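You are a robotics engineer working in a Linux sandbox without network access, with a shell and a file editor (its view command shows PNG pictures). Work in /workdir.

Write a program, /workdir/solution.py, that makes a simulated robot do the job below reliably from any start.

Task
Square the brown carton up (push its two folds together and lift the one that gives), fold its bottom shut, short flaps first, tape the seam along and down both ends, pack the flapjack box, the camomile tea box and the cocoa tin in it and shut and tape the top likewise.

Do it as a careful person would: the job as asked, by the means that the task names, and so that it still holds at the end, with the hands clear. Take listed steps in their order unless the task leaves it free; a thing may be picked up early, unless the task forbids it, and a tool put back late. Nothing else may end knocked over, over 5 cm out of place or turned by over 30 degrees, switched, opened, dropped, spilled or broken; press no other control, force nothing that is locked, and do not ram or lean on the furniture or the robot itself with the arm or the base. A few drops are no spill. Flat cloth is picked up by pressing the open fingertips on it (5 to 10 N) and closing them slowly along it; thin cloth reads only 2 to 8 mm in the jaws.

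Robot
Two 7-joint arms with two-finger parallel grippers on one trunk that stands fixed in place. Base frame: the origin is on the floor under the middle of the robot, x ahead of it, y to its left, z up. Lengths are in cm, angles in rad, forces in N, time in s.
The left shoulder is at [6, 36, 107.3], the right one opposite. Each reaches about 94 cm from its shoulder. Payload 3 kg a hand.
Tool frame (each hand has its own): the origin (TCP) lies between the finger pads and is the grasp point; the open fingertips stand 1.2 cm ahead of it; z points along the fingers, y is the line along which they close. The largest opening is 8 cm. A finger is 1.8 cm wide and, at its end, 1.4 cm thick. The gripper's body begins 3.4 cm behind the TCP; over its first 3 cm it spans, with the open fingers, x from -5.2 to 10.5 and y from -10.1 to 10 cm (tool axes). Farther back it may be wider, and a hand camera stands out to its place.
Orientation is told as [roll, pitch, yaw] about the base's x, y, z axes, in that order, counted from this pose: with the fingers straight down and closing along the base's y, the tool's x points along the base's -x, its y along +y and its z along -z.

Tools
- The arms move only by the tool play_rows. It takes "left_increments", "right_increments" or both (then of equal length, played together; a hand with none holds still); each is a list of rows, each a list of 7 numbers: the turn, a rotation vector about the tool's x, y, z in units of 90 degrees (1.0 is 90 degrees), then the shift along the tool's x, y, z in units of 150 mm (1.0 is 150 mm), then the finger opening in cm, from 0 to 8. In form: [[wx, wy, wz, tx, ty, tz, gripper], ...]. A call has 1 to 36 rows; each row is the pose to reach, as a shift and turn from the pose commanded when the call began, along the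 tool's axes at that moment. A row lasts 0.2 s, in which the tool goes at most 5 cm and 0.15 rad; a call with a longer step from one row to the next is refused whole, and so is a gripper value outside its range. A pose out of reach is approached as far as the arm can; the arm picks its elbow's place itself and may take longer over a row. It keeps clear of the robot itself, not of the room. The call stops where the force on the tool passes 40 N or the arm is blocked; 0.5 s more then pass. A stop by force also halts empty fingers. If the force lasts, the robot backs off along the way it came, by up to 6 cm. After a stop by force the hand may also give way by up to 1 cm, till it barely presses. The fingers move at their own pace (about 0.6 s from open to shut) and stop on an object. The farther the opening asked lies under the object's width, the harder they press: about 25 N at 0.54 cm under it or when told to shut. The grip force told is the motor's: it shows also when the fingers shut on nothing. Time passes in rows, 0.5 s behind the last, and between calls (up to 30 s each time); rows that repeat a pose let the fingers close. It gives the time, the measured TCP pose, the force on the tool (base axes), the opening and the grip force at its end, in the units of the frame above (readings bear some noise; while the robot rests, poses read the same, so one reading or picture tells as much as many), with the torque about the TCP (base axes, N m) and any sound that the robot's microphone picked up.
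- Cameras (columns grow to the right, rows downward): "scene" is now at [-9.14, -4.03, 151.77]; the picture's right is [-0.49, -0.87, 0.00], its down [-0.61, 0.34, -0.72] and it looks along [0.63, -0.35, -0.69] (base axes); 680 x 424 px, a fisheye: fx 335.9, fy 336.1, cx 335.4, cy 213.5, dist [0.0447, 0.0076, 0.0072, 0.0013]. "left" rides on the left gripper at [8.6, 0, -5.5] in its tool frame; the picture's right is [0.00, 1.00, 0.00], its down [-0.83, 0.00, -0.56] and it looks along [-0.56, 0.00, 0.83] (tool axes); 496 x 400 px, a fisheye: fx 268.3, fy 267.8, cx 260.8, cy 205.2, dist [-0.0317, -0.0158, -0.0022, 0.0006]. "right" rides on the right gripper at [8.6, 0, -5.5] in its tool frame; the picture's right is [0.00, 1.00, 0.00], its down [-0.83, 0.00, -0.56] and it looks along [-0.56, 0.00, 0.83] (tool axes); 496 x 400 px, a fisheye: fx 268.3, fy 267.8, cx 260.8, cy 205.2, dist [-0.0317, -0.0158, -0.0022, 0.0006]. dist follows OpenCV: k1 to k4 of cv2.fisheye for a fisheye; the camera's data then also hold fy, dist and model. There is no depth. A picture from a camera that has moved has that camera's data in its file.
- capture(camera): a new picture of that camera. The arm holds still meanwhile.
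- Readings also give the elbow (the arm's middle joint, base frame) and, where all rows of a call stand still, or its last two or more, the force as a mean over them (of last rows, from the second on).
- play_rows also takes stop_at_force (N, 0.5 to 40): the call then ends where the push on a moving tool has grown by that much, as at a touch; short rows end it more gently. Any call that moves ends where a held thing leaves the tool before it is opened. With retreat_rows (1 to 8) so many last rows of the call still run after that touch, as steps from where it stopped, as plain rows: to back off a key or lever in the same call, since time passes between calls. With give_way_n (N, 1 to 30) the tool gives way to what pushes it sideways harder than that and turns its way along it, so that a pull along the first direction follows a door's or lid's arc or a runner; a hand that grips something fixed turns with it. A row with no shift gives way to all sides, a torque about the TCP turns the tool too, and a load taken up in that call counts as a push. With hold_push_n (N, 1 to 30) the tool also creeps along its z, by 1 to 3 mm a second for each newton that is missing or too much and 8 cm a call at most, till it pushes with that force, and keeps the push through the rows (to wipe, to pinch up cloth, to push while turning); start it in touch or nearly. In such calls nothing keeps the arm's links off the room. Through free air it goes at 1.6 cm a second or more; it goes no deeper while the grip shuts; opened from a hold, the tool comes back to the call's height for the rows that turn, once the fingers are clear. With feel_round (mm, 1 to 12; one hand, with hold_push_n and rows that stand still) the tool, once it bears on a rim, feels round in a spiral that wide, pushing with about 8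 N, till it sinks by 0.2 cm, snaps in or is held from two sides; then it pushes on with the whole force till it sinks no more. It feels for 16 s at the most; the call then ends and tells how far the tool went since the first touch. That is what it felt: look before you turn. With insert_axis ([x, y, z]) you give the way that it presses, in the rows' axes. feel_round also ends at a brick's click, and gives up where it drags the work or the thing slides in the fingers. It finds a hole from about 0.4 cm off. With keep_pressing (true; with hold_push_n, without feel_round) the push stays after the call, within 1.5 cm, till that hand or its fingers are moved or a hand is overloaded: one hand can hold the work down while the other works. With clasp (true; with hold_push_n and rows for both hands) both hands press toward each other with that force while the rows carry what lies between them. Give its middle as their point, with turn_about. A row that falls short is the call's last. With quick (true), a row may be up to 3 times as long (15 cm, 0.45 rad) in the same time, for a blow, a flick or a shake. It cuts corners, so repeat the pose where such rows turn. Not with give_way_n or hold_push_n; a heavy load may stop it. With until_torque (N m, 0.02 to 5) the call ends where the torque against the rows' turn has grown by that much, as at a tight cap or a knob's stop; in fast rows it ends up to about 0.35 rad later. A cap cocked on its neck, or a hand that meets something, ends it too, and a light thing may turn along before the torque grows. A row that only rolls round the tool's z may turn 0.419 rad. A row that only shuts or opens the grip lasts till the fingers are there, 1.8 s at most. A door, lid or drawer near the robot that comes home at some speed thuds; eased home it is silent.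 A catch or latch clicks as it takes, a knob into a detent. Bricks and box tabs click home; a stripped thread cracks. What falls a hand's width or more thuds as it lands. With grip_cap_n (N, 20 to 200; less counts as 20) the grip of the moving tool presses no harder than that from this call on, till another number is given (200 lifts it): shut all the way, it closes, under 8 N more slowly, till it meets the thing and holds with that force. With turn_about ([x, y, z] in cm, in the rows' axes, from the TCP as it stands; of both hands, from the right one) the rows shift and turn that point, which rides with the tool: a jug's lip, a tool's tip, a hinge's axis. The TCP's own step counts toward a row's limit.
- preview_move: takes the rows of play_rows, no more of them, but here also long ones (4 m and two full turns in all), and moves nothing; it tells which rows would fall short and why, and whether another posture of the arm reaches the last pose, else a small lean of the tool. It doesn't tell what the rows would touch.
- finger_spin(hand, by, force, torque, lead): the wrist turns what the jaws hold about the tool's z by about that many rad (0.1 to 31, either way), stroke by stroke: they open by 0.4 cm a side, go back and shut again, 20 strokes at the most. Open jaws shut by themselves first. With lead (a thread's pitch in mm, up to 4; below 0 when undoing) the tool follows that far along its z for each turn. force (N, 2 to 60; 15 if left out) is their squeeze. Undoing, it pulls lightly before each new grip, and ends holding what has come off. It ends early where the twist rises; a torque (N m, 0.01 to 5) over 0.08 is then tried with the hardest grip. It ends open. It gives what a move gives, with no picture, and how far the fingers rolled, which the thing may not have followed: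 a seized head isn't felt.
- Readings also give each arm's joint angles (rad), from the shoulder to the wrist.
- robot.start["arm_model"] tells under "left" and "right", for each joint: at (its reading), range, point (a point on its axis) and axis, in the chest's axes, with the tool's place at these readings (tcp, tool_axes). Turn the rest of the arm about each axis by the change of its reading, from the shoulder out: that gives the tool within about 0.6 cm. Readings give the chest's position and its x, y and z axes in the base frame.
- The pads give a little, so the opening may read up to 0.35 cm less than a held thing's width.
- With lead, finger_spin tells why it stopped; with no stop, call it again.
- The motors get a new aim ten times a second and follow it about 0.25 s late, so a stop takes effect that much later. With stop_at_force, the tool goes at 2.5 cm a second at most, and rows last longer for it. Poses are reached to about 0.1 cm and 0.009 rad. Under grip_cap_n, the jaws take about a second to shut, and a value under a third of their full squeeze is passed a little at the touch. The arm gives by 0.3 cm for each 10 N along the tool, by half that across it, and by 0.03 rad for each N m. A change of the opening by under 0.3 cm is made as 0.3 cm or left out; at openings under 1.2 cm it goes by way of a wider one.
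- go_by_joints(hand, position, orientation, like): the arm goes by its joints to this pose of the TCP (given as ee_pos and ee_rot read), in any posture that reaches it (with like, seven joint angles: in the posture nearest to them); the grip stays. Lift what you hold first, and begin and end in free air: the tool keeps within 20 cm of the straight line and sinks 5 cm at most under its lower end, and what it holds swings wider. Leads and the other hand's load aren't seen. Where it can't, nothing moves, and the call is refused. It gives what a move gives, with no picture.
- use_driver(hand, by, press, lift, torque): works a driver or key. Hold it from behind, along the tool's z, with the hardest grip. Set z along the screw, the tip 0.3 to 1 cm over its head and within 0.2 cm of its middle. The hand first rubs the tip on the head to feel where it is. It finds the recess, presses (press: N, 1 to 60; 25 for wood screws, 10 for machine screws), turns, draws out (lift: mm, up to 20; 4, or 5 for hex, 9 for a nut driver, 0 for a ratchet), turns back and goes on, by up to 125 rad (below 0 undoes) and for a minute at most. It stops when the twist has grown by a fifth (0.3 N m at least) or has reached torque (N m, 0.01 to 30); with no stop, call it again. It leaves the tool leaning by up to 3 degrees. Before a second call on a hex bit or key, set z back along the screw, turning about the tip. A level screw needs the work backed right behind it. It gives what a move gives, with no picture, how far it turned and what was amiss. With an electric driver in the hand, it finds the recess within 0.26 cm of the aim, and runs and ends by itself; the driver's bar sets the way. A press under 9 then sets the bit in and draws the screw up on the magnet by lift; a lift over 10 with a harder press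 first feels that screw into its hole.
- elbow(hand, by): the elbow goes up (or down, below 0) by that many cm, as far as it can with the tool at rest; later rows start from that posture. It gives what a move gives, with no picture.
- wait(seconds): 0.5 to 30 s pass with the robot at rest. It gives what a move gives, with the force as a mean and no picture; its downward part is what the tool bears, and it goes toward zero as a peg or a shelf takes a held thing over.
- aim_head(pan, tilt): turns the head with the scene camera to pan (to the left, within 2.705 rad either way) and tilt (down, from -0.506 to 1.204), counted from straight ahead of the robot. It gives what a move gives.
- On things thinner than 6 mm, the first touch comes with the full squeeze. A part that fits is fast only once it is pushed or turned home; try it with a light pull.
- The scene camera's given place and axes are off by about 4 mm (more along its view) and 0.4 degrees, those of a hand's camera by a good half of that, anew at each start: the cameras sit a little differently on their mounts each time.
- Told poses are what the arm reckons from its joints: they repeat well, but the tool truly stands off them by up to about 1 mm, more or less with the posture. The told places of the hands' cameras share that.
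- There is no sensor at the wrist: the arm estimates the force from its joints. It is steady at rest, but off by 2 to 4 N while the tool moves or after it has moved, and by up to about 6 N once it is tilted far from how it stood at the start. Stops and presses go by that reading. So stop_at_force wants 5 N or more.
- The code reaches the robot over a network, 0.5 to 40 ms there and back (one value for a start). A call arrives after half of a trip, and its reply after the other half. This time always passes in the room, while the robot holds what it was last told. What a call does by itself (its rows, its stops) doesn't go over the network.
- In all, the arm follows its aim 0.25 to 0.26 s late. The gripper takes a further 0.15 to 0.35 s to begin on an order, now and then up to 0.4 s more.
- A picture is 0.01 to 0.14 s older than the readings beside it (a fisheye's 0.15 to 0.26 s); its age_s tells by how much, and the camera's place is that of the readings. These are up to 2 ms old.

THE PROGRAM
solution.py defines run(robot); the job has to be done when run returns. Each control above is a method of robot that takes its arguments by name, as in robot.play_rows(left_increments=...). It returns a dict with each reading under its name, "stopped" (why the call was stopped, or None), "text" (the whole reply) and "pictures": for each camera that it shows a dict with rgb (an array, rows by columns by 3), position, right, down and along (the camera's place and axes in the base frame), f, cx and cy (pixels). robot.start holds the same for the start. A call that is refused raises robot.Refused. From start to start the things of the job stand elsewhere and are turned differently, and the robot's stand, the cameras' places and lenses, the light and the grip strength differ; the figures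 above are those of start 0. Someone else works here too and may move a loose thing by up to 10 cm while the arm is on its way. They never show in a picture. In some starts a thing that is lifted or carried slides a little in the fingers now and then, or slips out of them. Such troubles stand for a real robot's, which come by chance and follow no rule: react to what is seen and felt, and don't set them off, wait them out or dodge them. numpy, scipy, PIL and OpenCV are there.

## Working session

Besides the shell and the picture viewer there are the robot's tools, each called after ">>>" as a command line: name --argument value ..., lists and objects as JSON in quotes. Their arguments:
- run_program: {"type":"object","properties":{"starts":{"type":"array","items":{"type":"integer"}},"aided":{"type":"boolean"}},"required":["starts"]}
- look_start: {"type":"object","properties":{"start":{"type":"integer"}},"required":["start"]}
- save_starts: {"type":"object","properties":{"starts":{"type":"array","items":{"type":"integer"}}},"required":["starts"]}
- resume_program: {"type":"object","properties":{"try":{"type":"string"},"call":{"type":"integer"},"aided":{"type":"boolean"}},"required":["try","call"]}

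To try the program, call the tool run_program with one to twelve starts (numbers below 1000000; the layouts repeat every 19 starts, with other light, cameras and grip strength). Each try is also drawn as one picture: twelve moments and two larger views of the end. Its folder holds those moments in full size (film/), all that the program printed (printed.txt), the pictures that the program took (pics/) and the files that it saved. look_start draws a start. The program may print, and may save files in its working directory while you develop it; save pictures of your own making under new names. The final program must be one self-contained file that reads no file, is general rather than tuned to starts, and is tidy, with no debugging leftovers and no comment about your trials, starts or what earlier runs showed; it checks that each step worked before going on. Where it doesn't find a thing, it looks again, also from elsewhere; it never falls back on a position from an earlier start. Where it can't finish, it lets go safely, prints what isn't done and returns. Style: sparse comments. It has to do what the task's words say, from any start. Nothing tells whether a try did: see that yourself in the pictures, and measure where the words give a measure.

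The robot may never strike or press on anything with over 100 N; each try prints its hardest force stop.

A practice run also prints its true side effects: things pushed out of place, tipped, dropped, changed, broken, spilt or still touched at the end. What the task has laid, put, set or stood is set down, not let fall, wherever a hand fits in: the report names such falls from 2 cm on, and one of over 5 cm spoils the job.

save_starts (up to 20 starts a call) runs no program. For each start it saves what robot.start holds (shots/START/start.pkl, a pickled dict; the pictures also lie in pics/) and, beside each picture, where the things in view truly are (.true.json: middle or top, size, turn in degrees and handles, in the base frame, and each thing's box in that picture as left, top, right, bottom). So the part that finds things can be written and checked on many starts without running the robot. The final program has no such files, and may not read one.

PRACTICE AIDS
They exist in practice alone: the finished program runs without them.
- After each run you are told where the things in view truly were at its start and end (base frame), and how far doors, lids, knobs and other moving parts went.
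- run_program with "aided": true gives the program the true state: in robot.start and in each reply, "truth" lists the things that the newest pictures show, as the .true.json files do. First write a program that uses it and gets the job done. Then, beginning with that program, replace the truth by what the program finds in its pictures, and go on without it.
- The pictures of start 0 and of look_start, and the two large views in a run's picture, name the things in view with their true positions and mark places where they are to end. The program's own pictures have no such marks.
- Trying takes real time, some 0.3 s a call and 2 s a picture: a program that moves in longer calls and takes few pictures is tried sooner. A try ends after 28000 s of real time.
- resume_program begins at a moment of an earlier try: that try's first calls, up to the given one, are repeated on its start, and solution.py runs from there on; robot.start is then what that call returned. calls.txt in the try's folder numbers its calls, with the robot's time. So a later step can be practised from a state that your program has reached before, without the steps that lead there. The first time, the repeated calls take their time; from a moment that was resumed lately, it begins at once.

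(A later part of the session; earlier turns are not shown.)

```bash
cd /workdir && cat src/a_base.py src/b_things.py
```

```text
"""Square up a flat carton, seal its bottom, pack three things and seal its top."""
from contextlib import suppress
from dataclasses import dataclass, field, replace

import cv2
import numpy as np
from scipy.spatial.transform import Rotation

# Lengths are in cm and angles in degrees.
X, Y, Z = np.eye(3)
HANDS = ('left', 'right')
TABLE = 74.0
STRAIGHT_DOWN = np.diag([-1.0, 1.0, -1.0])
SHOULDER = {'left': np.array([6, 36, 107.3]), 'right': np.array([6, -36, 107.3])}
MIDDLE_YAW = {'left': -55, 'right': 45}


class Trouble(Exception):
    """A step did not go as planned."""


def require(condition, complaint):
    if not condition:
        raise Trouble(complaint)


def V(*values):
    return np.array(values, float)


def unit(v):
    return v / np.linalg.norm(v)


def cs(angle):
    return np.cos(np.radians(angle)), np.sin(np.radians(angle))


def toward(angle):
    return V(*cs(angle), 0)


def heading(v):
    return np.degrees(np.arctan2(v[1], v[0]))


def wrap(angle, middle=0, period=360):
    return (angle - middle + period / 2) % period + middle - period / 2


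def at_height(p, z):
    return V(p[0], p[1], z)


def apart(p, q):
    return np.hypot(p[0] - q[0], p[1] - q[1])


def rot(axis, angle):
    return Rotation.from_rotvec(unit(axis) * np.radians(angle)).as_matrix()


def turn_between(Ra, Rb):
    return Rotation.from_matrix(Ra.T @ Rb).as_rotvec()


def blend(Ra, Rb, share):
    return Ra @ Rotation.from_rotvec(turn_between(Ra, Rb) * share).as_matrix()


def frame(z, x):
    z = unit(z)
    x = unit(x - z * (x @ z))
    return np.column_stack([x, np.cross(z, x), z])


def down(yaw, pitch=0):
    """Fingers down; yaw 0 has the camera toward the robot, and pitch raises the camera."""
    return rot(Z, yaw) @ STRAIGHT_DOWN @ rot(Y, pitch)


def leaning(side, tilt, camera_below=True):
    """Fingers down, with the wrist leaning toward a side."""
    return down(heading(side) + 180, -tilt) if camera_below else down(heading(side), tilt)


def yaw_of(R):
    q = Rotation.from_matrix(R @ STRAIGHT_DOWN).as_quat()
    return 2 * np.degrees(np.arctan2(q[2], q[3]))


@dataclass
class Pose:
    p: np.ndarray
    R: np.ndarray
    gap: float = None

    def __add__(self, shift):
        return Pose(self.p + shift, self.R, self.gap)

    def __sub__(self, shift):
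        return self + -shift

    def at(self, z):
        return Pose(at_height(self.p, z), self.R, self.gap)

    def opened(self, gap):
        return Pose(self.p, self.R, gap)


def tip_at(point, R, edge=0.0, gap=0.0):
    """The pose that puts the fingertips, or their edge at tool x = edge, on a point."""
    return Pose(point - R @ V(edge, 0, 1.2), R, gap)


def spare_reach(hand, pose):
    wrist = pose.p - 21 * pose.R[:, 2] - SHOULDER[hand]
    along = wrist @ pose.R[:, 2]
    return 71 - np.hypot(along, np.linalg.norm(wrist - along * pose.R[:, 2]) - 8.8)


class Arms:
    """Turns poses in the base frame into rows, and keeps track of what each hand was told."""

    def __init__(self, robot):
        self.robot, self.reply, self.settled = robot, robot.start, None
        self.aim = {h: self.measured(h).opened(8.0) for h in HANDS}
        self.held = dict.fromkeys(HANDS, 0.0)

    def measured(self, hand):
        R = Rotation.from_euler('xyz', self.reply[hand + '_ee_rot']).as_matrix()
        return Pose(V(*self.reply[hand + '_ee_pos']), R @ STRAIGHT_DOWN)

    def force(self, hand):
        return V(*self.reply[hand + '_contact_force'])

    def width(self, hand):
        return self.reply[hand + '_width']

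    def heard(self, sound):
        return any(sound in line for line in self.reply['text'].split('\n') if 'heard' in line)

    def sync(self, *hands):
        for h in hands:
            self.aim[h] = self.measured(h).opened(self.aim[h].gap)

    def row(self, hand, pose):
        aim = self.aim[hand]
        turn = turn_between(aim.R, pose.R) / (np.pi / 2)
        return [float(v) for v in (*turn, *(aim.R.T @ (pose.p - aim.p) / 15), pose.gap)]

    def path(self, hand, ways, step, turn):
        last, poses = self.aim[hand], []
        for way in ways:
            gap = last.gap if way.gap is None else way.gap
            count = int(np.ceil(max(0.1, np.linalg.norm(way.p - last.p) / step,
                                    np.linalg.norm(turn_between(last.R, way.R)) / turn)))
            poses += [Pose(last.p + (way.p - last.p) * k / count, blend(last.R, way.R, k / count), gap)
                      for k in range(1, count + 1)]
            last = poses[-1]
        return poses

    def play(self, ways, step=4.0, turn=0.14, **options):
        paths = {h: self.path(h, w, step, turn) for h, w in ways.items()}
        count = max(map(len, paths.values()), default=0)
        paths = {h: p + p[-1:] * (count - len(p)) for h, p in paths.items()}
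        for first in range(0, count, 36):
            part = {h: p[first:first + 36] for h, p in paths.items()}
            self.reply = self.robot.play_rows(
                **{h + '_increments': [self.row(h, pose) for pose in p] for h, p in part.items()}, **options)
            self.aim.update({h: p[-1] for h, p in part.items()})
            stopped = self.reply['stopped']
            if stopped:
                self.sync(*HANDS)
            self.check_holds()
            if stopped:
                require('as much as was asked' in stopped, stopped)
                return True
            for h in part:
                if h + ' hand out of reach' in self.reply['text']:
                    self.sync(h)
                    goal, got = part[h][-1], self.aim[h]
                    require(np.linalg.norm(goal.p - got.p) < 1.5 and
                            np.linalg.norm(turn_between(goal.R, got.R)) < 0.15, f'the {h} hand fell short')
        return False

    def check_holds(self):
        for h in HANDS:
            if self.held[h] and self.width(h) < self.held[h] * 0.4:
                self.held[h] = 0.0
                self.sync(h)
                raise Trouble(f'a thing slipped out of the {h} hand')

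    def move(self, hand, *ways, **options):
        return self.play({hand: ways}, **options)

    def both(self, left, right, **options):
        return self.play({'left': left, 'right': right}, **options)

    def touch(self, hand, pose, force=5, step=0.2):
        return self.move(hand, pose, step=step, stop_at_force=force)

    def approach(self, hand, pose):
        """The last stretch toward a loose thing, which may not be where it was."""
        require(not self.touch(hand, pose, 9, 0.5), f'something is in the way of the {hand} hand')

    def unwound(self, hand, ways):
        """Adds poses so that the wrist turns the way round that its joint allows."""
        last, poses = self.aim[hand], []
        for way in ways:
            a, b = (wrap(yaw_of(R), MIDDLE_YAW[hand]) for R in (last.R, way.R))
            for share in (1 / 3, 2 / 3) if abs(a - b) > 90 else ():
                tilt = blend(rot(Z, -a) @ last.R, rot(Z, -b) @ way.R, share)
                poses.append(Pose(last.p + (way.p - last.p) * share, rot(Z, a + (b - a) * share) @ tilt, way.gap))
            poses.append(way)
            last = way
        return poses

    def travel(self, step=4.0, **ways):
        """Goes through free air."""
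        self.play({h: self.unwound(h, w) for h, w in ways.items()}, step=step)
        self.sync(*ways)

    def repose(self, hand, pose, joints):
        """Goes by the joints to a pose, in the posture nearest to the given one."""
        R = pose.R @ STRAIGHT_DOWN
        yaw = np.arctan2(R[1, 0], R[0, 0])
        R = rot(Z, -np.degrees(yaw)) @ R
        angles = np.arctan2(-R[1, 2], R[1, 1]), np.arctan2(-R[2, 0], R[0, 0]), yaw
        self.reply = self.robot.go_by_joints(hand=hand, position=pose.p.tolist(),
                                             orientation=[float(a) for a in angles], like=list(joints))
        self.sync(hand)

    def off_posture(self, hand, joints):
        return np.abs(V(*self.reply[hand + '_joint angles']) - joints).max()

    def grip(self, hand, width, slack, force=200):
        self.move(hand, self.aim[hand].opened(0.0), grip_cap_n=force)
        require(abs(self.width(hand) - width) < slack, f'the {hand} hand missed its hold')
        self.held[hand] = self.width(hand)

    def release(self, hand, gap=8.0):
        self.held[hand] = 0.0
        self.move(hand, self.aim[hand].opened(min(gap, 8.0)))

    def picture(self, camera):
        if self.reply is not self.settled:
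            self.reply = self.settled = self.robot.wait(seconds=0.5)
        return self.robot.capture(camera=camera)['pictures'][camera]


TIN, FLAPJACK, TEA = 'cocoa tin', 'flapjack box', 'camomile tea box'
SIZES = {TIN: (5.4, 5.4, 5.6), FLAPJACK: (13.0, 4.6, 4.2), TEA: (11.0, 5.2, 4.8)}
LYING, BOTTOM_UP, UPRIGHT = 'lying', 'bottom up', 'upright'
HALF_LENGTH, HALF_WIDTH, WALL, FLAP, BOARD = 11.0, 7.5, 11.1, 7.5, 0.35


@dataclass
class Block:
    """A thing's middle on the table, the heading of its length, and its length, width and height."""
    place: np.ndarray
    yaw: float
    size: tuple
    name: str = ''

    @property
    def round(self):
        return self.name == TIN and self.size == SIZES[TIN]

    def distance(self, points):
        """How far points are from the thing, or from the room under it."""
        local = np.abs((points - self.place) @ rot(Z, self.yaw))
        if self.round:
            outside = np.hypot(local[..., 0], local[..., 1]) - self.size[0] / 2
        else:
            outside = np.maximum(local[..., 0] - self.size[0] / 2, local[..., 1] - self.size[1] / 2)
        return np.maximum(outside, points[..., 2] - TABLE - self.size[2])


@dataclass
class Carton:
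    """Lying, place is the middle of the wall underneath; standing, the middle of the footprint."""
    stance: str
    place: np.ndarray
    yaw: float
    skew: float = 87.0
    flaps: dict = field(default_factory=dict)

    @property
    def along(self):
        return toward(self.yaw)

    @property
    def across(self):
        return toward(self.yaw + 90)

    @property
    def rim(self):
        """The height of the upper long flaps' hinges; the short flaps' lie one board lower."""
        return TABLE + WALL + (FLAP + 0.05 if self.stance == BOTTOM_UP else 0.2)

    def outward(self, side):
        return {'far': self.along, 'near': -self.along, 'left': self.across, 'right': -self.across}[side]

    def flap_point(self, side, angle, radius, proud=BOARD):
        """A point of an upper flap that is folded in by an angle, proud of its inner face."""
        half, hinge = (HALF_WIDTH, self.rim) if side in HANDS else (HALF_LENGTH, self.rim - BOARD)
        co, si = cs(angle)
        return at_height(self.place + self.outward(side) * (half - radius * si + proud * co),
                         hinge + radius * co + proud * si)

    def blocks(self):
        height = self.rim - TABLE
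        return [Block(self.place, self.yaw, (23.5, 16.5, height + FLAP)),
                Block(self.place, self.yaw, (22.5, 30, height + 4.5))]


@dataclass
class Gun:
    """Place is the spot on the handle just behind the roll; yaw points to the nose."""
    place: np.ndarray
    yaw: float
    overturned: bool = False

    def point(self, ahead, left=0.0, height=0.0):
        side = -left if self.overturned else left
        return self.place + toward(self.yaw) * ahead + toward(self.yaw + 90) * side + Z * height
```

```bash
cd /workdir && sed -n 1,400p src/d_job.py
```

```text
LOOK_SIDE = {'left': 110, 'right': -70}
LOOK_JOINTS = {'left': (0.2, -0.2, 0.1, 2.3, 0.5, 0.8, -1.2), 'right': (-0.1, 0.35, 0.25, 1.6, 0.35, 1.3, -1.9)}
GUN_JOINTS = (-0.25, 0.7, 0, 1.6, 0, 0.9, 0)
FLIP_JOINTS = (-0.45, 0.7, 0.55, 2.35, 2.1, 1.2, -3.1)
SURVEY = {'left': Pose(V(58, 12, 113), down(0), 8.0), 'right': Pose(V(58, -42, 113), down(0), 8.0)}
LOOKOUTS = [('left', SURVEY['left']), ('right', SURVEY['right']),
            ('left', Pose(V(72, 22, 110), down(-80), 8.0)), ('right', Pose(V(72, -24, 110), down(80), 8.0)),
            ('left', Pose(V(56, 36, 110), down(0), 8.0))]
ASIDE = {'left': Pose(V(56, 26, 106), down(-30), 8.0), 'right': Pose(V(56, -42, 108), down(0), 8.0)}
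SEAM_YAW = -28
GUN_READY = Gun(V(66, -44, TABLE), -100)
GUN_HEIGHT, GUN_PITCH, ROLLER = 2.9, 14, V(-18.2, -3.6, 0)
FAR_END = {BOTTOM_UP: ((-5, -70), (-3.5, -74), (-2, -78), (-0.1, -82)),
           UPRIGHT: ((-4.6, -66), (-3.6, -70), (-2.4, -75), (-1, -79), (-0.1, -81))}
# The short wall's angle; the push; the left tool's tilt, height and shift; the right tool's tilt, radius and shift.
SQUARING = V((6, 1.1, 9, 0.38, 0, 15, 15, 0), (13, 1.0, 9, 0.38, 0, 15, 15, 0), (20, 0.9, 9, 0.38, 0, 15, 15, 0),
             (30, 0.7, 15, 0.55, 0, 15, 15, 0), (45, 0.5, 28, 0.95, 0.2, 15, 14.8, 0.2),
             (60, 0.3, 40, 1.3, 0.3, 15, 14.6, 0.3), (75, 0.2, 47, 1.5, 0, 20, 14.4, 0.35),
             (85, 0.1, 56, 2.4, 0, 20, 14.2, 0.35), (92, 0.1, 61, 2.9, -0.3, 20, 14.1, 0.35))
PACKING = {TIN: (22, 0.0), FLAPJACK: (22, 1.3), TEA: (10, 0.0)}


def hand_points(pose):
    half = pose.gap / 2
    points = [(0.9, half, 1.2), (-0.9, half, 1.2), (0.9, half + 1.4, 1.2), (-0.9, half + 1.4, 1.2),
              (0, half + 2.6, -2.4), (1.8, 10.1, -3.4), (-1.8, 10.1, -3.4), (1.8, 5, -3.4), (-1.8, 5, -3.4),
              (-5.2, 1.7, -4.2), (10.3, 1.3, -5), (7.7, 1.3, -4.5), (4, 4, -12), (-4, 4, -12)]
    points = np.array(points)
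    return pose.p + np.vstack([points, points * V(1, -1, 1)]) @ pose.R.T


def clearance(pose, blocks):
    points = hand_points(pose)
    return min([b.distance(points).min() for b in blocks] + [points[:, 2].min() - TABLE + 0.5])


def can_take(hand, pose):
    middle = MIDDLE_YAW[hand]
    return spare_reach(hand, pose) > 0.5 and abs(wrap(yaw_of(pose.R), middle) - middle) < 140


def edge_press(angle):
    """How far to press on a flap's edge so that it follows the fingertip."""
    return np.interp(angle, (0, 8, 20, 40, 55, 82), (0.4, 0.5, 0.5, 0.35, 0.25, 0.1))


def gun_pose(roller, across, lean):
    """The hand's pose for a place of the gun's roller; at lean 0 the gun hangs straight down."""
    R = rot(across, -lean) @ frame(across, Z)
    return Pose(roller - R @ ROLLER, R @ rot(Y, GUN_PITCH))


def gun_raised(gun, angle):
    """The hand's pose with the gun's tail raised and its nose still on the table."""
    co, si = cs(angle)
    return Pose(gun.point(0, 0, 19.4 * si + GUN_HEIGHT * co + (0.3 if angle else 0)),
                down(gun.yaw, angle + GUN_PITCH))


class Job:
    def __init__(self, robot):
        self.robot, self.arms, self.eyes = robot, Arms(robot), Eyes()
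        self.items, self.lookouts, self.unload = {}, list(LOOKOUTS), None
        self.front = self.left_edge = self.carton = self.gun = self.gun_home = self.work = None

    # Looking

    def go(self, high=104, **poses):
        """Rises, goes across and comes down."""
        ways = {}
        for hand, pose in poses.items():
            now = self.arms.aim[hand]
            ways[hand] = [now.at(max(now.p[2], high)), pose.at(max(pose.p[2], high)), pose]
        self.arms.travel(**ways)

    def look_pose(self, hand, around):
        side = toward(LOOK_SIDE[hand])
        return Pose(at_height(around + side * 20, 108.6), leaning(side, 25), 8.0)

    def stand_back(self, hands=HANDS):
        poses = {h: self.look_pose(h, self.work) for h in hands}
        self.go(**poses)
        for h in hands:
            if self.arms.off_posture(h, LOOK_JOINTS[h]) > 0.6:
                self.arms.repose(h, poses[h], LOOK_JOINTS[h])

    def view(self, camera):
        return self.eyes.view(self.arms.picture(camera), self.arms)

    def search(self, what, recognise, hands=HANDS):
        for hand, pose in self.lookouts:
            if hand in hands:
                self.go(**{hand: pose})
                found = recognise(self.view(hand))
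                if found:
                    return found
        raise Trouble(f'the {what} is not to be seen')

    def see_carton(self, *stances, hands=HANDS):
        self.stand_back(hands)
        self.views = [self.view(h) for h in hands]
        carton = self.eyes.carton(self.views, self.carton, stances)
        require(carton, 'the carton is not to be made out')
        self.carton = carton
        return carton

    def survey(self):
        self.robot.aim_head(pan=-0.15, tilt=0.72)
        self.go(**SURVEY)
        views = [self.view(h) for h in HANDS]
        self.front, self.left_edge = self.eyes.table_edges(views)
        self.work = V(max(self.front + 9.5, 62), -3, TABLE)
        self.carton = self.eyes.flat_carton(views) or self.search('carton', lambda v: self.eyes.flat_carton([v]))
        self.gun = self.eyes.gun(views[1]) or self.search('tape gun', self.eyes.gun)
        for name in SIZES:
            self.items[name] = self.eyes.item(views[0], name) or self.find_item(name)

    # The things to pack

    def find_item(self, name):
        self.items[name] = self.search(name, lambda view: self.eyes.item(view, name))
        return self.items[name]

    def obstacles(self, name):
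        others = [item for other, item in self.items.items() if other != name]
        return others + (self.carton.blocks() if self.carton.stance != LYING else [])

    def plan_hold(self, item, grips, depth):
        """The best hold on an item among (pitch, offset toward the camera), with its cost."""
        gap = min(8.0, item.size[1] + 2.6)
        best = None
        for yaw in range(-180, 180, 30) if item.round else (item.yaw, item.yaw + 180):
            for pitch, offset in grips:
                if abs(offset) > item.size[0] / 2 - 2:
                    continue
                spot = item.place - toward(yaw) * offset + Z * (item.size[2] - depth)
                pose = Pose(spot, down(yaw, pitch), gap)
                room = clearance(pose, self.obstacles(item.name))
                cost = abs(pitch) / 15 + abs(offset) / 2 + abs(wrap(yaw + 70)) / 150 - min(room, 2)
                if room > 0.4 and can_take('left', pose) and (not best or cost < best[0]):
                    best = cost, pose
        return best

    def take(self, name, grips, depth, high):
        """Grips an item after a last look from just above it; gives None if no hold suits."""
        for _ in range(5):
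            plan = self.plan_hold(self.items[name], grips, depth)
            if not plan:
                return None
            hover = plan[1] + Z * 9
            self.go(high, left=hover)
            item = self.eyes.item(self.view('left'), name) or self.find_item(name)
            self.items[name] = item
            plan = self.plan_hold(item, grips, depth)
            now = self.arms.aim['left']
            if plan and apart(plan[1].p, now.p) < 2.5 and np.linalg.norm(turn_between(plan[1].R, now.R)) < 0.6:
                self.arms.travel(left=[plan[1] + Z * 5])
                self.arms.approach('left', plan[1])
                self.arms.grip('left', item.size[1], 0.9, force=20)
                return plan[1]
        raise Trouble(f'the {name} does not stay put')

    def rake(self, name, high):
        """Draws an item that no hold reaches toward the arm, with the fingertips on its top."""
        for again in (True, False):
            item = self.items[name]
            way = unit(at_height(SHOULDER['left'] - item.place, 0))
            if self.carton.stance != LYING and apart(item.place, self.carton.place) < 25:
                way = unit(item.place - self.carton.place)
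            ends = [item.place + toward(item.yaw) * k * (item.size[0] / 2 - 2.5) for k in (0, 0.5, -0.5, 1, -1)]
            poses = [tip_at(p + Z * item.size[2], leaning(way, 38), 0.9, 1.0) for p in ends]
            pose = next((p for p in poses if spare_reach('left', p) > 0), None)
            pose = pose or max(poses, key=lambda p: spare_reach('left', p))
            if again:
                self.go(high, left=pose + Z * 8 + way * 3)
                self.items[name] = self.eyes.item(self.view('left'), name) or self.find_item(name)
        self.go(pose.p[2] + 6, left=pose + Z * 1.2)
        self.arms.move('left', pose - Z * 0.25, step=0.3)
        self.arms.move('left', pose - Z * 0.25 + way * 9, step=1.2)
        self.items[name] = replace(self.items[name], place=self.items[name].place + way * 8)
        hover = pose + way * 9 + Z * 10
        self.arms.travel(left=[hover])
        self.items[name] = self.eyes.item(self.view('left'), name) or self.find_item(name)

    def slots(self):
        return [V(max(self.front + 7, 56) + 9.5 * k, min(self.left_edge - 8.5, 33), TABLE) for k in range(3)]

    def park(self, name, high):
        grips = [(pitch, offset) for pitch in (0, -12, -25, 20) for offset in (0, 3, -3)]
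        for _ in range(3):
            hold = self.take(name, grips, 1.5, high)
            if hold:
                break
            self.rake(name, high)
        require(hold, f'the {name} is out of reach')
        self.set_aside(name, hold)

    def set_down(self, goal, gap):
        """Lowers what the left hand holds till it rests, and lets go."""
        require(self.arms.touch('left', goal - Z * 1.2, 6), 'nothing bears the load')
        self.arms.release('left', gap)

    def set_aside(self, name, hold):
        item, others = self.items[name], self.obstacles(name)
        spread = np.linspace(-7, 7, 8)[:, None] * Y
        slot = min(self.slots(), key=lambda s: apart(s, item.place) + 100 * sum(
            b.distance(s + spread).min() < 5 for b in others))
        turn = rot(Z, -90 - yaw_of(hold.R))
        goal = Pose(slot + turn @ (hold.p - item.place) + Z * 0.1, turn @ hold.R)
        route = np.linspace(item.place, slot, 12)
        lift = Z * max([2] + [b.size[2] + 1.5 for b in others if b.distance(route).min() < 8])
        shut = hold.opened(0.0)
        self.arms.play({'left': self.arms.unwound('left', [shut + lift, goal + lift, goal + Z])}, step=3)
        self.set_down(goal, hold.gap)
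        self.items[name] = replace(item, place=slot, yaw=90)
        self.arms.travel(left=[goal + Z * 9])

    def clear_table(self):
        """Sets the three things down in a row at the left, out of the carton's way."""
        self.go(right=ASIDE['right'])
        for _ in range(9):
            waiting = [item for item in self.items.values() if min(apart(item.place, s) for s in self.slots()) > 2]
            if not waiting:
                return
            item = min(waiting, key=lambda i: -i.place[1] + 50 * (not self.plan_hold(i, [(0, 0), (-25, 0)], 1.5)))
            try:
                self.park(item.name, 88)
            except Trouble as trouble:
                self.recover(trouble)
                self.find_item(item.name)
        raise Trouble('the table is not clear')

    # Squaring the carton up

    def see_flat(self):
        middle = self.carton.place + self.carton.along * 7.5
        self.go(90, left=ASIDE['left'], right=Pose(at_height(middle - X * 6, 106), down(0), 8.0))
        self.carton = (self.eyes.flat_carton([self.view('right')]) or
                       self.search('carton', lambda view: self.eyes.flat_carton([view])))
        return self.carton

    def slide_flat(self):
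        """Slides the flat carton to where both hands reach its folds."""
        gun_side = max(self.gun.point(7.6, 2.5)[1] + 5.4, self.gun.point(-11)[1], self.gun.point(19)[1])
        goal = Carton(LYING, V(66, np.clip(gun_side + 33, -10, -5), TABLE), -94)

        def pressing(flat, along, height):
            return tip_at(flat.place + flat.along * along + Z * height, down(flat.yaw + 90), gap=3.0)

        for _ in range(6):
            flat = self.see_flat()
            if apart(flat.place, goal.place) < 2.5 and abs(flat.yaw - goal.yaw) < 3.5:
                return flat
            spots, end = {'left': (-6, 0.55), 'right': (21, 0.9)}, goal
            if spare_reach('left', pressing(flat, *spots['left'])) < 2:
                middle = flat.place + flat.along * 7.5
                shift = V(min(0, 65 - middle[0]), goal.place[1] - 7.5 - middle[1], 0)
                spots, end = {'right': (7.5, 0.9)}, replace(flat, place=flat.place + shift)
            stages = [replace(flat, place=flat.place + (end.place - flat.place) * k,
                              yaw=flat.yaw + (end.yaw - flat.yaw) * k) for k in np.linspace(0, 1, 9)]
            ways = {h: [pressing(stage, *spot) for stage in stages] for h, spot in spots.items()}
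            self.go(90, **{h: w[0] + Z * 1.5 for h, w in ways.items()})
            self.arms.play({h: w[:1] for h, w in ways.items()}, step=0.4)
            self.arms.play(ways, step=1.5, turn=0.06)
            self.arms.play({h: [w[-1] + Z * 3] for h, w in ways.items()})
            self.carton = end
        raise Trouble('the flat carton does not slide into place')

    def push_folds(self, tube):
        """Pushes the two folds together and follows the one that rises."""
        A, c, a = self.arms, tube.place, tube.along
        left_fold, hinge = c - a * HALF_LENGTH, c + a * HALF_LENGTH + Z * BOARD

        def squeezing(angle, slack=0.0):
            push, tilt, height, shift, right_tilt, radius, right_shift = (
                np.interp(angle, SQUARING[:, 0], column) for column in SQUARING.T[1:])
            co, si = cs(angle)
            return (tip_at(left_fold + a * (push + shift - slack) + Z * height, leaning(-a, tilt, False), 0.9, 4.0),
                    tip_at(hinge + a * (radius * co + right_shift - push + slack) + Z * radius * si,
                           leaning(a, right_tilt, False), 0.9, 4.0))

        first = tube.skew if tube.skew > 8 else 2
        left, right = squeezing(first, 2.2)
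        self.go(94, left=left + Z * 2, right=right + Z * 2)
        A.both([left], [right], step=0.5)
        self.carton = replace(tube, skew=30)
        A.both(*zip(squeezing(first)), step=0.3)
        require(A.force('left') @ a - A.force('right') @ a < -8 or first > 8, 'the fingers missed the folds')
        for angle in SQUARING[SQUARING[:, 0] > first, 0]:
            A.both(*zip(squeezing(angle)), step=1.0, turn=0.06)
        A.move('left', A.aim['left'] - a * 3 + Z * 5)

    def fold_first_flap(self, tube):
        """Holds the open tube down and folds a short bottom flap in, which keeps it square."""
        A, c, a, b = self.arms, tube.place, tube.along, tube.across
        press = tip_at(c - a * 7 + Z * 15.35, down(heading(b)), gap=6.0)
        A.travel(left=[A.aim['left'].at(96) - a * 5, press + Z * 4 - a * 5, press + Z * 1.2])
        A.move('left', press - Z * 0.6, step=0.4)
        require(A.force('left')[2] > 7, 'the carton did not open')
        A.move('right', A.aim['right'] + Z * 3 + a * 3, step=1)

        def pushing(angle, radius, swing):
            co, si = cs(angle)
            fingers = b * cs(swing)[1] - a * cs(swing)[0]
            stand_off = BOARD + 1.4 * abs(cs(angle - swing)[1])
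            point = c + a * 10.65 - b * 5.2 + Z * 10 - (b * co + a * si) * radius + (a * co - b * si) * stand_off
            return tip_at(point, frame(fingers, Z))

        start = pushing(-15, 5.5, 0)
        A.travel(right=[A.aim['right'].at(96) + a * 10, start + Z * 10 + a * 4, start])
        stroke = [pushing(*w) for w in ((10, 5.5, 0), (30, 5.5, 5), (50, 5.5, 10), (70, 5, 18), (90, 4.5, 25))]
        A.move('right', *stroke, pushing(96, 4.2, 30), step=1.0)
        A.move('left', press + Z * 3, step=0.6)
        A.move('right', *stroke[::-1], start + a * 6, step=1.5)
        self.carton = replace(tube, skew=87)

    def stand_up(self, tube):
        """Pinches a corner of the upper bottom flap and tips the tube onto its top flaps."""
        A = self.arms
        lying = np.column_stack([tube.along, tube.across, Z])
        standing = np.column_stack([-Y, -Z, X])
        co, si = cs(tube.skew)
        middle = tube.place + tube.along * 7.5 * co + Z * (7.5 * si + 0.2)
        corner, fingers = V(8.5 + 7.5 * co, -11.5, 7.5 * si + BOARD), frame(V(-1, 1, 0), V(-1, -1, 0))
        pinch = Pose(middle + lying @ corner, lying @ fingers, 4.0)
        self.go(left=ASIDE['left'].at(110))
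        self.go(right=Pose(pinch.p + tube.along * 12 + Z * 8, down(-90, 45), 4.0))
        A.travel(right=[Pose(pinch.p + tube.along * 10 - tube.across * 3, frame(-tube.along, Z)),
                        pinch - pinch.R[:, 2] * 6])
        A.move('right', pinch, step=1)
        A.grip('right', BOARD, 0.2)
        goal, ways = V(66, -10, TABLE), []
        for share in np.linspace(0, 1, 10):
            R = blend(np.eye(3), standing @ lying.T, share) @ lying
            height = 13.05 * abs(R[2, 1]) + 7.7 * abs(R[2, 2]) + 1.0
            ways.append(Pose(at_height(middle + (goal - middle) * share, TABLE + height) + R @ corner, R @ fingers))
        self.carton = Carton(BOTTOM_UP, goal, -90)
        A.move('right', *ways, step=2, turn=0.09)
        A.move('right', ways[-1] - Z * 1.0, step=0.4)
        A.release('right', 4.0)
        A.travel(right=[A.aim['right'] - ways[-1].R[:, 2] * 7])

    def square_up(self):
        for _ in range(6):
            tube = self.slide_flat() if self.carton.skew < 8 else self.see_carton(LYING, BOTTOM_UP)
            if tube.stance == BOTTOM_UP:
                return
            if tube.skew > 72:
                self.stand_up(tube)
            else:
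                self.push_folds(tube)
                self.fold_first_flap(tube)
        raise Trouble('the carton does not stand')

    def bring_to_place(self, stance):
        """Turns and slides the open carton by a long flap to where both arms can work on it."""
        A = self.arms
        for _ in range(4):
            box = self.see_carton(stance)
            turn = wrap(SEAM_YAW - box.yaw)
            if apart(box.place, self.work) < 1.8 and abs(turn) < 3.5:
                return box
            pinch = Pose(box.flap_point('right', box.flaps['right'], FLAP - 1.2, BOARD / 2), down(box.yaw), 4.0)
            self.go(left=ASIDE['left'].at(110))
            self.go(106, right=pinch + Z * 4)
            A.move('right', pinch, step=1.5)
            A.grip('right', BOARD, 0.2)
            ways = [Pose(box.place + (self.work - box.place) * k + rot(Z, turn * k) @ (pinch.p - box.place),
                         down(box.yaw + turn * k)) for k in np.linspace(0, 1, 7)]
            self.carton = replace(box, place=self.work, yaw=SEAM_YAW)
            A.move('right', *[w + Z * 0.3 for w in ways], ways[-1], step=2, turn=0.1)
            A.release('right', 4.0)
            A.travel(right=[ways[-1] + Z * 6])
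        raise Trouble('the carton does not stay in its place')

    # Folding

    def fold_short_flap(self, box, side):
        """Starts the flap by its edge, then bends it well in, since it springs back."""
        hand = 'right' if side == 'far' else 'left'
        out, beside = box.outward(side), box.outward(hand)
        R = leaning(beside, -8)

        def by_edge(angle, press):
            return tip_at(box.flap_point(side, angle, FLAP, 0.25) + beside * 3.3 - Z * press, R, -0.9)

        def by_face(angle, press):
            corner = 1.4 * np.clip((90 - angle) / 5, -1, 1)
            spot = box.flap_point(side, angle, 4.5 + corner) + out * corner
            return tip_at(spot + beside * 3.3 - Z * press, R, -0.9)

        rest, high = box.flaps[side], box.rim + 13
        other = 'left' if hand == 'right' else 'right'
        self.go(**{other: ASIDE[other].at(110)})
        if rest < 25:
            self.go(high, **{hand: by_edge(rest, -1.2)})
            self.arms.move(hand, *[by_edge(a, edge_press(a)) for a in np.linspace(rest, 92, 12)], step=0.6)
            back = ((75, 0), (55, 0), (40, -0.3), (30, -1))
            self.arms.move(hand, *[by_edge(*w) for w in back], by_face(30, -0.5), step=1.5)
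        else:
```

```bash
cd /workdir && sed -n 400,771p src/d_job.py
```

```text
        else:
            self.go(high, **{hand: by_face(min(rest, 50) - 8, -1)})
        self.arms.move(hand, *[by_face(a, 0.15) for a in (45, 55, 70, 85, 95, 108, 122)], step=0.7)
        self.arms.move(hand, *[by_face(a, 0) for a in (105, 95, 85, 70, 55)], by_face(55, -9), step=1.5)

    def fold_short_flaps(self, box):
        waiting = ['far', 'near'] if max(box.flaps[h] for h in HANDS) < 25 else []
        for _ in range(5):
            if not waiting:
                return box
            self.fold_short_flap(box, waiting.pop(0))
            box = self.see_carton(box.stance)
            waiting = waiting or [side for side in ('far', 'near') if box.flaps[side] < 47]
        raise Trouble('a short flap does not stay folded')

    def seam_hold(self, box, press, gap=2.5):
        spot = at_height(box.place - box.along * 7.5, box.rim + BOARD - press)
        return tip_at(spot, down(box.yaw, -40), 0.9, gap)

    def fold_long_flaps(self, box):
        """Folds both long flaps over the short ones by their edges; the left hand then holds the seam shut."""
        A, s, t = self.arms, box.along, box.across

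        def right_at(angle, press, radius=FLAP):
            spot = box.flap_point('right', angle, radius) + s * 7 - Z * press
            return tip_at(spot, leaning(-t, 30), 0.9 * np.clip((angle - 65) / 10, 0, 1))

        def left_at(angle, press):
            return tip_at(box.flap_point('left', angle, FLAP, 0.25) - s * 7.5 - Z * press, down(box.yaw, -40), 0.9)

        def press_edge(hand, pose_at, last):
            first = box.flaps[hand]
            self.go(box.rim + 13, **{hand: pose_at(first, -1.2)})
            A.move(hand, pose_at(first, 0.4), step=0.4)
            A.move(hand, *[pose_at(a, edge_press(a)) for a in np.linspace(first, max(first, last), 8)], step=0.5)

        if box.flaps['right'] < 30:
            shorts = tip_at(at_height(box.place + t * 3.2, box.rim - 2.5), down(box.yaw - 90), gap=8.0)
            self.go(box.rim + 13, left=shorts + Z * 8)
            A.move('left', shorts + Z * 2.5, step=1)
            A.move('left', shorts, step=0.5)
            press_edge('right', right_at, 42)
            A.move('left', shorts + Z * 4, step=0.7)
            A.travel(left=[shorts + Z * 13, shorts + Z * 15 + t * 9 - s * 4])
        else:
            press_edge('right', right_at, 42)
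        A.move('right', *[right_at(max(a, box.flaps['right']), 0.3) for a in (54, 65)], step=0.6)
        press_edge('left', left_at, 55)
        A.move('right', right_at(77, 0.3, 6.4), right_at(90, 0.3, 5.4), step=0.6)
        A.move('left', left_at(70, 0.15), left_at(82, 0.1), self.seam_hold(box, 0.1, 0.0), step=0.6)
        A.move('left', self.seam_hold(box, 0.1))
        A.move('left', self.seam_hold(box, 1.15), step=0.3)
        require(A.force('left')[2] > 10, 'the long flaps are not held')
        A.move('right', A.aim['right'] + Z * 3, A.aim['right'] + Z * 12 - t * 12, step=2)

    # The tape gun

    def see_gun(self, pose):
        """Looks at the gun from above a pose."""
        hover = pose + Z * 14
        self.go(100, right=ASIDE['right'].at(104))
        self.arms.repose('right', Pose(at_height(hover.p, 100), hover.R), GUN_JOINTS)
        self.arms.travel(right=[hover])
        self.gun = self.eyes.gun(self.view('right')) or self.search('tape gun', self.eyes.gun, ['right'])
        return self.gun

    def tail_hold(self, gun, goal):
        turn = np.clip(wrap(goal.yaw - gun.yaw), -135, 135)
        yaws = [wrap(gun.yaw + k, MIDDLE_YAW['right']) for k in (0, 180)]
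        yaw = min(yaws, key=lambda y: max(abs(y - 45), abs(y + turn - 45), 150))
        return Pose(gun.point(-6, 0, GUN_HEIGHT), down(yaw, -10 if yaw == yaws[0] else 10), 6.0), turn

    def drag_gun(self, goal):
        A, gun = self.arms, self.gun
        hold, turn = self.tail_hold(gun, goal)
        self.go(88, right=hold + Z * 5)
        A.approach('right', hold)
        A.grip('right', 2.25, 0.4)
        ways = []
        for share in np.linspace(0, 1, 9)[1:]:
            self.gun = replace(gun, place=gun.place + (goal.place - gun.place) * share, yaw=gun.yaw + turn * share)
            ways.append(Pose(self.gun.point(-6, 0, GUN_HEIGHT), rot(Z, turn * share) @ hold.R))
        A.move('right', *ways, step=2, turn=0.1)
        A.release('right', 6.0)
        A.travel(right=[ways[-1] + Z * 8])

    def bring_gun(self, goal):
        for _ in range(5):
            near = apart(self.gun.place, goal.place) < 2.5 and abs(wrap(self.gun.yaw - goal.yaw)) < 8
            ready = near and goal is GUN_READY
            gun = self.see_gun(gun_raised(self.gun, 0).opened(8.0) if ready else self.tail_hold(self.gun, goal)[0])
            self.gun_home = self.gun_home or gun
            if apart(gun.place, goal.place) < 2.5 and abs(wrap(gun.yaw - goal.yaw)) < 8:
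                require(not gun.overturned, 'the gun is overturned')
                if near:
                    return gun
            else:
                self.drag_gun(goal)
        raise Trouble('the tape gun does not come to its place')

    def take_gun(self):
        A, gun = self.arms, self.bring_gun(GUN_READY)
        hold = gun_raised(gun, 0).opened(6.0)
        A.travel(right=[hold + Z * 4])
        A.approach('right', hold)
        A.grip('right', 2.25, 0.4)
        self.unload = self.lay_gun_down
        A.move('right', *[gun_raised(gun, a) for a in (5, 15, 25, 35, 45, 55)], step=2, turn=0.1)

    def roller(self):
        hand = self.arms.aim['right']
        return hand.p + hand.R @ rot(Y, -GUN_PITCH) @ ROLLER

    def lay_gun_down(self):
        """Takes the gun away over the carton, so that it stays above the table, and lays it down nose first."""
        A, box = self.arms, self.carton
        s, t = box.along, box.across
        ways = [gun_raised(GUN_READY, a) for a in (55, 45, 35, 25, 15, 5, 0)]
        if (self.roller() - box.place) @ t > -12:
            clear = A.aim['right'] + s * np.clip((self.roller() - box.place) @ s, -2, 2)
            above = gun_pose(at_height(self.roller(), box.rim + 3.5), t, 0)
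            beside = gun_pose(at_height(box.place + s * 4 - t * 15, box.rim + 3.5), t, 0)
            A.move('right', clear, clear + Z * max(0, box.rim + 3.5 - self.roller()[2]), above, beside, step=3)
        A.move('right', ways[0] + Z * 2, ways[0], step=3, turn=0.1)
        A.move('right', *ways[1:], step=2, turn=0.1)
        A.release('right', 6.0)
        self.gun, self.unload = GUN_READY, None
        A.travel(right=[ways[-1] + Z * 12])

    def fetch_gun(self, stance):
        """Brings the gun to the far end while the left hand goes on holding the seam."""
        A, hold = self.arms, self.arms.aim['left']
        for _ in range(6):
            box = self.see_carton(stance, hands=['right'])
            require(min(box.flaps[h] for h in HANDS) > 75, 'the long flaps are not shut')
            try:
                self.take_gun()
                s, t = box.along, box.across
                end = at_height(box.place + s * 15, box.rim - 0.8)
                A.move('right', gun_pose(at_height(end - t * 22, TABLE + 9), t, 0), gun_pose(end - t * 10, t, -30),
                       gun_pose(end, t, -30), step=3, turn=0.1)
                return box
            except Trouble as trouble:
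                self.recover(trouble, ['right'])
                A.move('left', hold)
        raise Trouble('the tape gun cannot be held')

    def run_tape(self, box):
        """Rolls tape up the far end, along the seam and down the near end, and cuts it."""
        A, s, t = self.arms, box.along, box.across
        top = at_height(box.place, box.rim + 0.22)

        def pose(along, height, lean):
            return gun_pose(top + s * along + Z * height, t, lean)

        def roll(*ways, step=0.5, turn=0.06):
            A.move('right', *[pose(*w) for w in ways], step=step, turn=turn)
            self.note(ways[-1], top, s)

        def feel(*way):
            hold = A.aim['left']
            require(A.touch('right', pose(*way), step=0.1), 'the roller missed the carton')
            A.move('left', hold)
            return (self.roller() - top) @ s, (self.roller() - top) @ Z

        climb = FAR_END[box.stance]
        roll((14, *climb[0]), step=2, turn=0.12)
        A.sync('right')
        wall = feel(10.8, *climb[0])[0]
        for height, lean in climb:
            roll((wall - 0.35, height, lean))
        roll(*[(wall - 1.2 + 0.95 * cs(a)[0], 1.05 * cs(a)[1], lean) for a, lean in ((30, -58), (60, -28), (90, 0))])
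        roll((wall - 1.8, 2.0, 2))
        level = feel(wall - 1.8, -0.6, 2)[1] - 0.35
        roll((wall - 1.8, level, 2), (3, level, 2))

        # The tape holds the flaps now, so the left hand makes way and holds the carton by its edge.
        edges = [tip_at(top + t * 6.3 - s * swing / 10, leaning(toward(box.yaw + 90 + swing), 48), 0.9, 4.0)
                 for swing in (0, 8, 16, 24)]
        edge = next((e for e in edges if spare_reach('left', e) > 5), edges[-1])
        A.move('left', A.aim['left'] + Z * 3, A.aim['left'] + Z * 6 - s * 3 + t * 6, step=1)
        A.travel(left=[edge + Z * 5 + t * 3 - s * 3, edge + Z * 0.6])
        A.move('left', edge - Z * 0.7, step=0.3)
        roll((-4, level, 2), step=0.8)
        roll((-10.5, level, 2), step=0.8)
        roll((-12.3, level + 0.15, 2))
        roll((-13.5, level + 0.15, 20), (-13.9, -0.3, 82), step=1, turn=0.12)
        wall = feel(-10.8, -0.3, 82)[0] + 0.35
        roll((wall, -0.3, 82), (wall, -4.8, 82))
        for lean in (60, 45, 38, 32, 26):
            roll((wall, -4.8, lean))
            if A.heard('snap'):
                break
        roll((wall - 2, -4.8, 36), step=1, turn=0.12)
        A.both([edge + Z * 8 + t * 3 - s * 3], [pose(wall - 2, 3, 10)], step=2)

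    def note(self, *_):
        pass

    def hold_shut(self, box):
        if min(box.flaps[h] for h in HANDS) < 80:
            return self.fold_long_flaps(self.fold_short_flaps(box))
        self.go(box.rim + 13, left=self.seam_hold(box, -1.5))
        self.arms.move('left', self.seam_hold(box, 1.15), step=0.3)

    def seal(self, stance):
        for _ in range(4):
            box = self.see_carton(stance)
            if min(box.flaps[h] for h in HANDS) > 80 and not self.eyes.untaped(self.views, box):
                return
            self.hold_shut(box)
            self.run_tape(self.fetch_gun(stance))
            self.lay_gun_down()
        raise Trouble('the tape does not hold')

    # Turning over and packing

    def turn_over(self):
        """Clasps the carton between the hands and rolls it end over end."""
        A, box = self.arms, self.see_carton(BOTTOM_UP, UPRIGHT)
        if box.stance == UPRIGHT:
            return

        def clasp(angle, stand_off, lift=0.0):
            co, si = cs(angle)
            share = angle / 180
            t = toward(box.yaw + (SEAM_YAW - box.yaw) * share + 90)
            height = max(11.5 * co, -7.35 * co) + 11.35 * si + lift
            middle = box.place + (self.work - box.place) * share + Z * height
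            pivot = leaning(rot(Z, 12 * (1 - share) * (box.yaw < SEAM_YAW - 4)) @ t, 60)
            return (tip_at(middle + t * (7.85 + stand_off), pivot, -0.9),
                    tip_at(middle - t * (7.85 + stand_off), frame(t, -Z) @ rot(Z, angle), gap=8.0))

        def play(*states, **options):
            pairs = [clasp(*state) for state in states]
            A.both([p[0] for p in pairs], [p[1] for p in pairs], **options)

        left, right = clasp(0, 2.5)
        self.go(right=ASIDE['right'])
        A.repose('right', right - box.across * 10 + Z * 14, FLIP_JOINTS)
        A.travel(left=[left + Z * 12, left], right=[right + Z * 2 - box.across * 2, right], step=3)
        play((0, 0.5), (0, -0.35), step=0.5)
        require(A.force('left') @ box.across > 3 and A.force('right') @ box.across < -3, 'the carton is not clasped')
        self.carton = Carton(UPRIGHT, self.work, SEAM_YAW)
        play(*[(angle, -0.35, 0.8) for angle in range(0, 181, 5)])
        play((180, -0.35), step=0.4)
        play((180, 3), step=1)
        left, right = clasp(180, 6)
        A.travel(left=[left + Z * 22], right=[right + Z * 22 - self.carton.across * 6])
        A.repose('right', self.look_pose('right', self.work), LOOK_JOINTS['right'])

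    def spread_flaps(self):
        """Bends the long top flaps out of the way."""
        box = self.bring_to_place(UPRIGHT)

        def bending(side, angle):
            return tip_at(box.flap_point(side, -angle, 6, 0), leaning(box.outward(side), 8), 0.9)

        self.go(**{h: bending(h, -10) + Z * 3 for h in HANDS})
        for angles, step in (((-10, 10, 30, 50, 70, 90, 110), 0.8), ((90, 70, 50), 1.0)):
            self.arms.play({h: [bending(h, a) for a in angles] for h in HANDS}, step=step)
        box = self.see_carton(UPRIGHT)
        require(max(box.flaps[h] for h in HANDS) < -40, 'the top flaps are not spread')

    def raise_flaps(self):
        """Pushes the spread flaps up again, from both sides at once."""
        for last in (22, 30, 38, None):
            box = self.see_carton(UPRIGHT)
            if min(box.flaps[h] for h in HANDS) > -14:
                return
            require(last, 'the top flaps do not come up')

            def pushing(side, angle):
                spot = box.flap_point(side, angle, FLAP) - Z * 1.2 if angle < 0 else box.flap_point(side, angle, 6.3)
                return tip_at(spot, leaning(box.outward(side), max(angle, 0)), -0.9)

            starts = {h: pushing(h, box.flaps[h]) + box.outward(h) * 2 for h in HANDS}
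            self.go(box.rim + 13, **starts)
            self.arms.play({h: [pushing(h, a) for a in np.linspace(box.flaps[h], last, 10)] for h in HANDS}, step=0.8)
            self.arms.play({h: [pushing(h, -25) + box.outward(h) * 2] for h in HANDS}, step=1.5)

    def put_in(self, name):
        A, box = self.arms, self.see_carton(UPRIGHT)
        s, t = box.along, box.across
        self.go(right=ASIDE['right'])
        pitch, offset = PACKING[name]
        hold = self.take(name, [(pitch, offset)], 0.4, 99)
        if not hold:
            self.park(name, 99)
            hold = self.take(name, [(pitch, offset)], 0.4, 99)
        require(hold, f'the {name} cannot be taken')
        size = self.items[name].size
        R = down(box.yaw - 90, pitch)
        under = 4.2 if name == TEA else 0
        goal = Pose(box.place + t * (1.3 if pitch > 15 else 0) + s * 0.2 + Z * (under + size[2] + 0.1), R, 0.0)
        ways = [hold.opened(0.0) + Z * 2, (goal + t * 24).at(90), (goal + t * 20).at(97), goal.at(97)]
        A.play({'left': A.unwound('left', ways)})
        A.sync('left')
        if name == TIN:
            def rolled(angle, lift=0.0):
                co, si = cs(angle)
                return Pose(box.place + t * 1.3 - s * 6 * si + Z * (0.9 + 5.2 * co + 2.7 * si + lift), rot(t, angle) @ R)

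            A.move('left', goal.at(91), rolled(0, 1.5), step=1.5)
            A.move('left', *[rolled(a, 0.8) for a in (12, 24, 35)], rolled(35), step=0.6, turn=0.08)
            A.release('left')
            A.move('left', rolled(35, 3), rolled(18, 3.5), rolled(0, 4), step=1, turn=0.1)
        else:
            A.move('left', goal.at(91), goal + Z * 1.5, step=1.5)
            self.set_down(goal, size[1] + 1.2)
        A.move('left', A.aim['left'].at(101), step=2)

    def look_inside(self, name):
        box = self.carton
        self.go(102, left=Pose(at_height(box.place + box.across * 1.3, 102), down(box.yaw - 90, 10), 8.0))
        return self.eyes.packed(self.view('left'), name, box)

    def pack(self):
        for name in PACKING:
            for _ in range(5):
                if name not in self.items:
                    break
                try:
                    self.put_in(name)
                except Trouble as trouble:
                    self.recover(trouble)
                if self.look_inside(name):
                    del self.items[name]
                else:
                    self.find_item(name)
            require(name not in self.items, f'the {name} is not in the carton')

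    def put_gun_back(self):
        self.go(left=ASIDE['left'])
        self.bring_gun(self.gun_home)
        self.go(**ASIDE)

    def recover(self, trouble, hands=HANDS):
        """Puts down what is held, opens the hands and backs them off."""
        print('Trouble:', trouble)
        A = self.arms
        A.sync(*hands)

        def lower():
            for h in hands:
                if A.held[h]:
                    A.touch(h, A.aim[h].at(TABLE + 1.5), 6, 0.5)

        def let_go():
            A.held.update(dict.fromkeys(hands, 0.0))
            A.play({h: [A.aim[h].opened(min(8.0, A.width(h) + 1.5))] for h in hands})

        def back_off():
            A.play({h: [A.aim[h] - A.aim[h].R[:, 2] * 2 + Z * 3] for h in hands if A.aim[h].p[2] < 104}, step=1.5)

        for action in (self.unload, lower, let_go, back_off):
            if action and (action is not self.unload or any(A.held[h] for h in hands)):
                with suppress(Trouble, self.robot.Refused):
                    action()
        self.unload = None

    def steps(self):
        return [('look round', self.survey), ('clear the table', self.clear_table),
                ('square the carton up', self.square_up),
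                ('stand it in place', lambda: self.bring_to_place(BOTTOM_UP)),
                ('shut and tape the bottom', lambda: self.seal(BOTTOM_UP)),
                ('turn the carton over', self.turn_over), ('open its top', self.spread_flaps),
                ('pack the three things', self.pack), ('raise the top flaps', self.raise_flaps),
                ('shut and tape the top', lambda: self.seal(UPRIGHT)),
                ('put the tape gun back', self.put_gun_back)]
```

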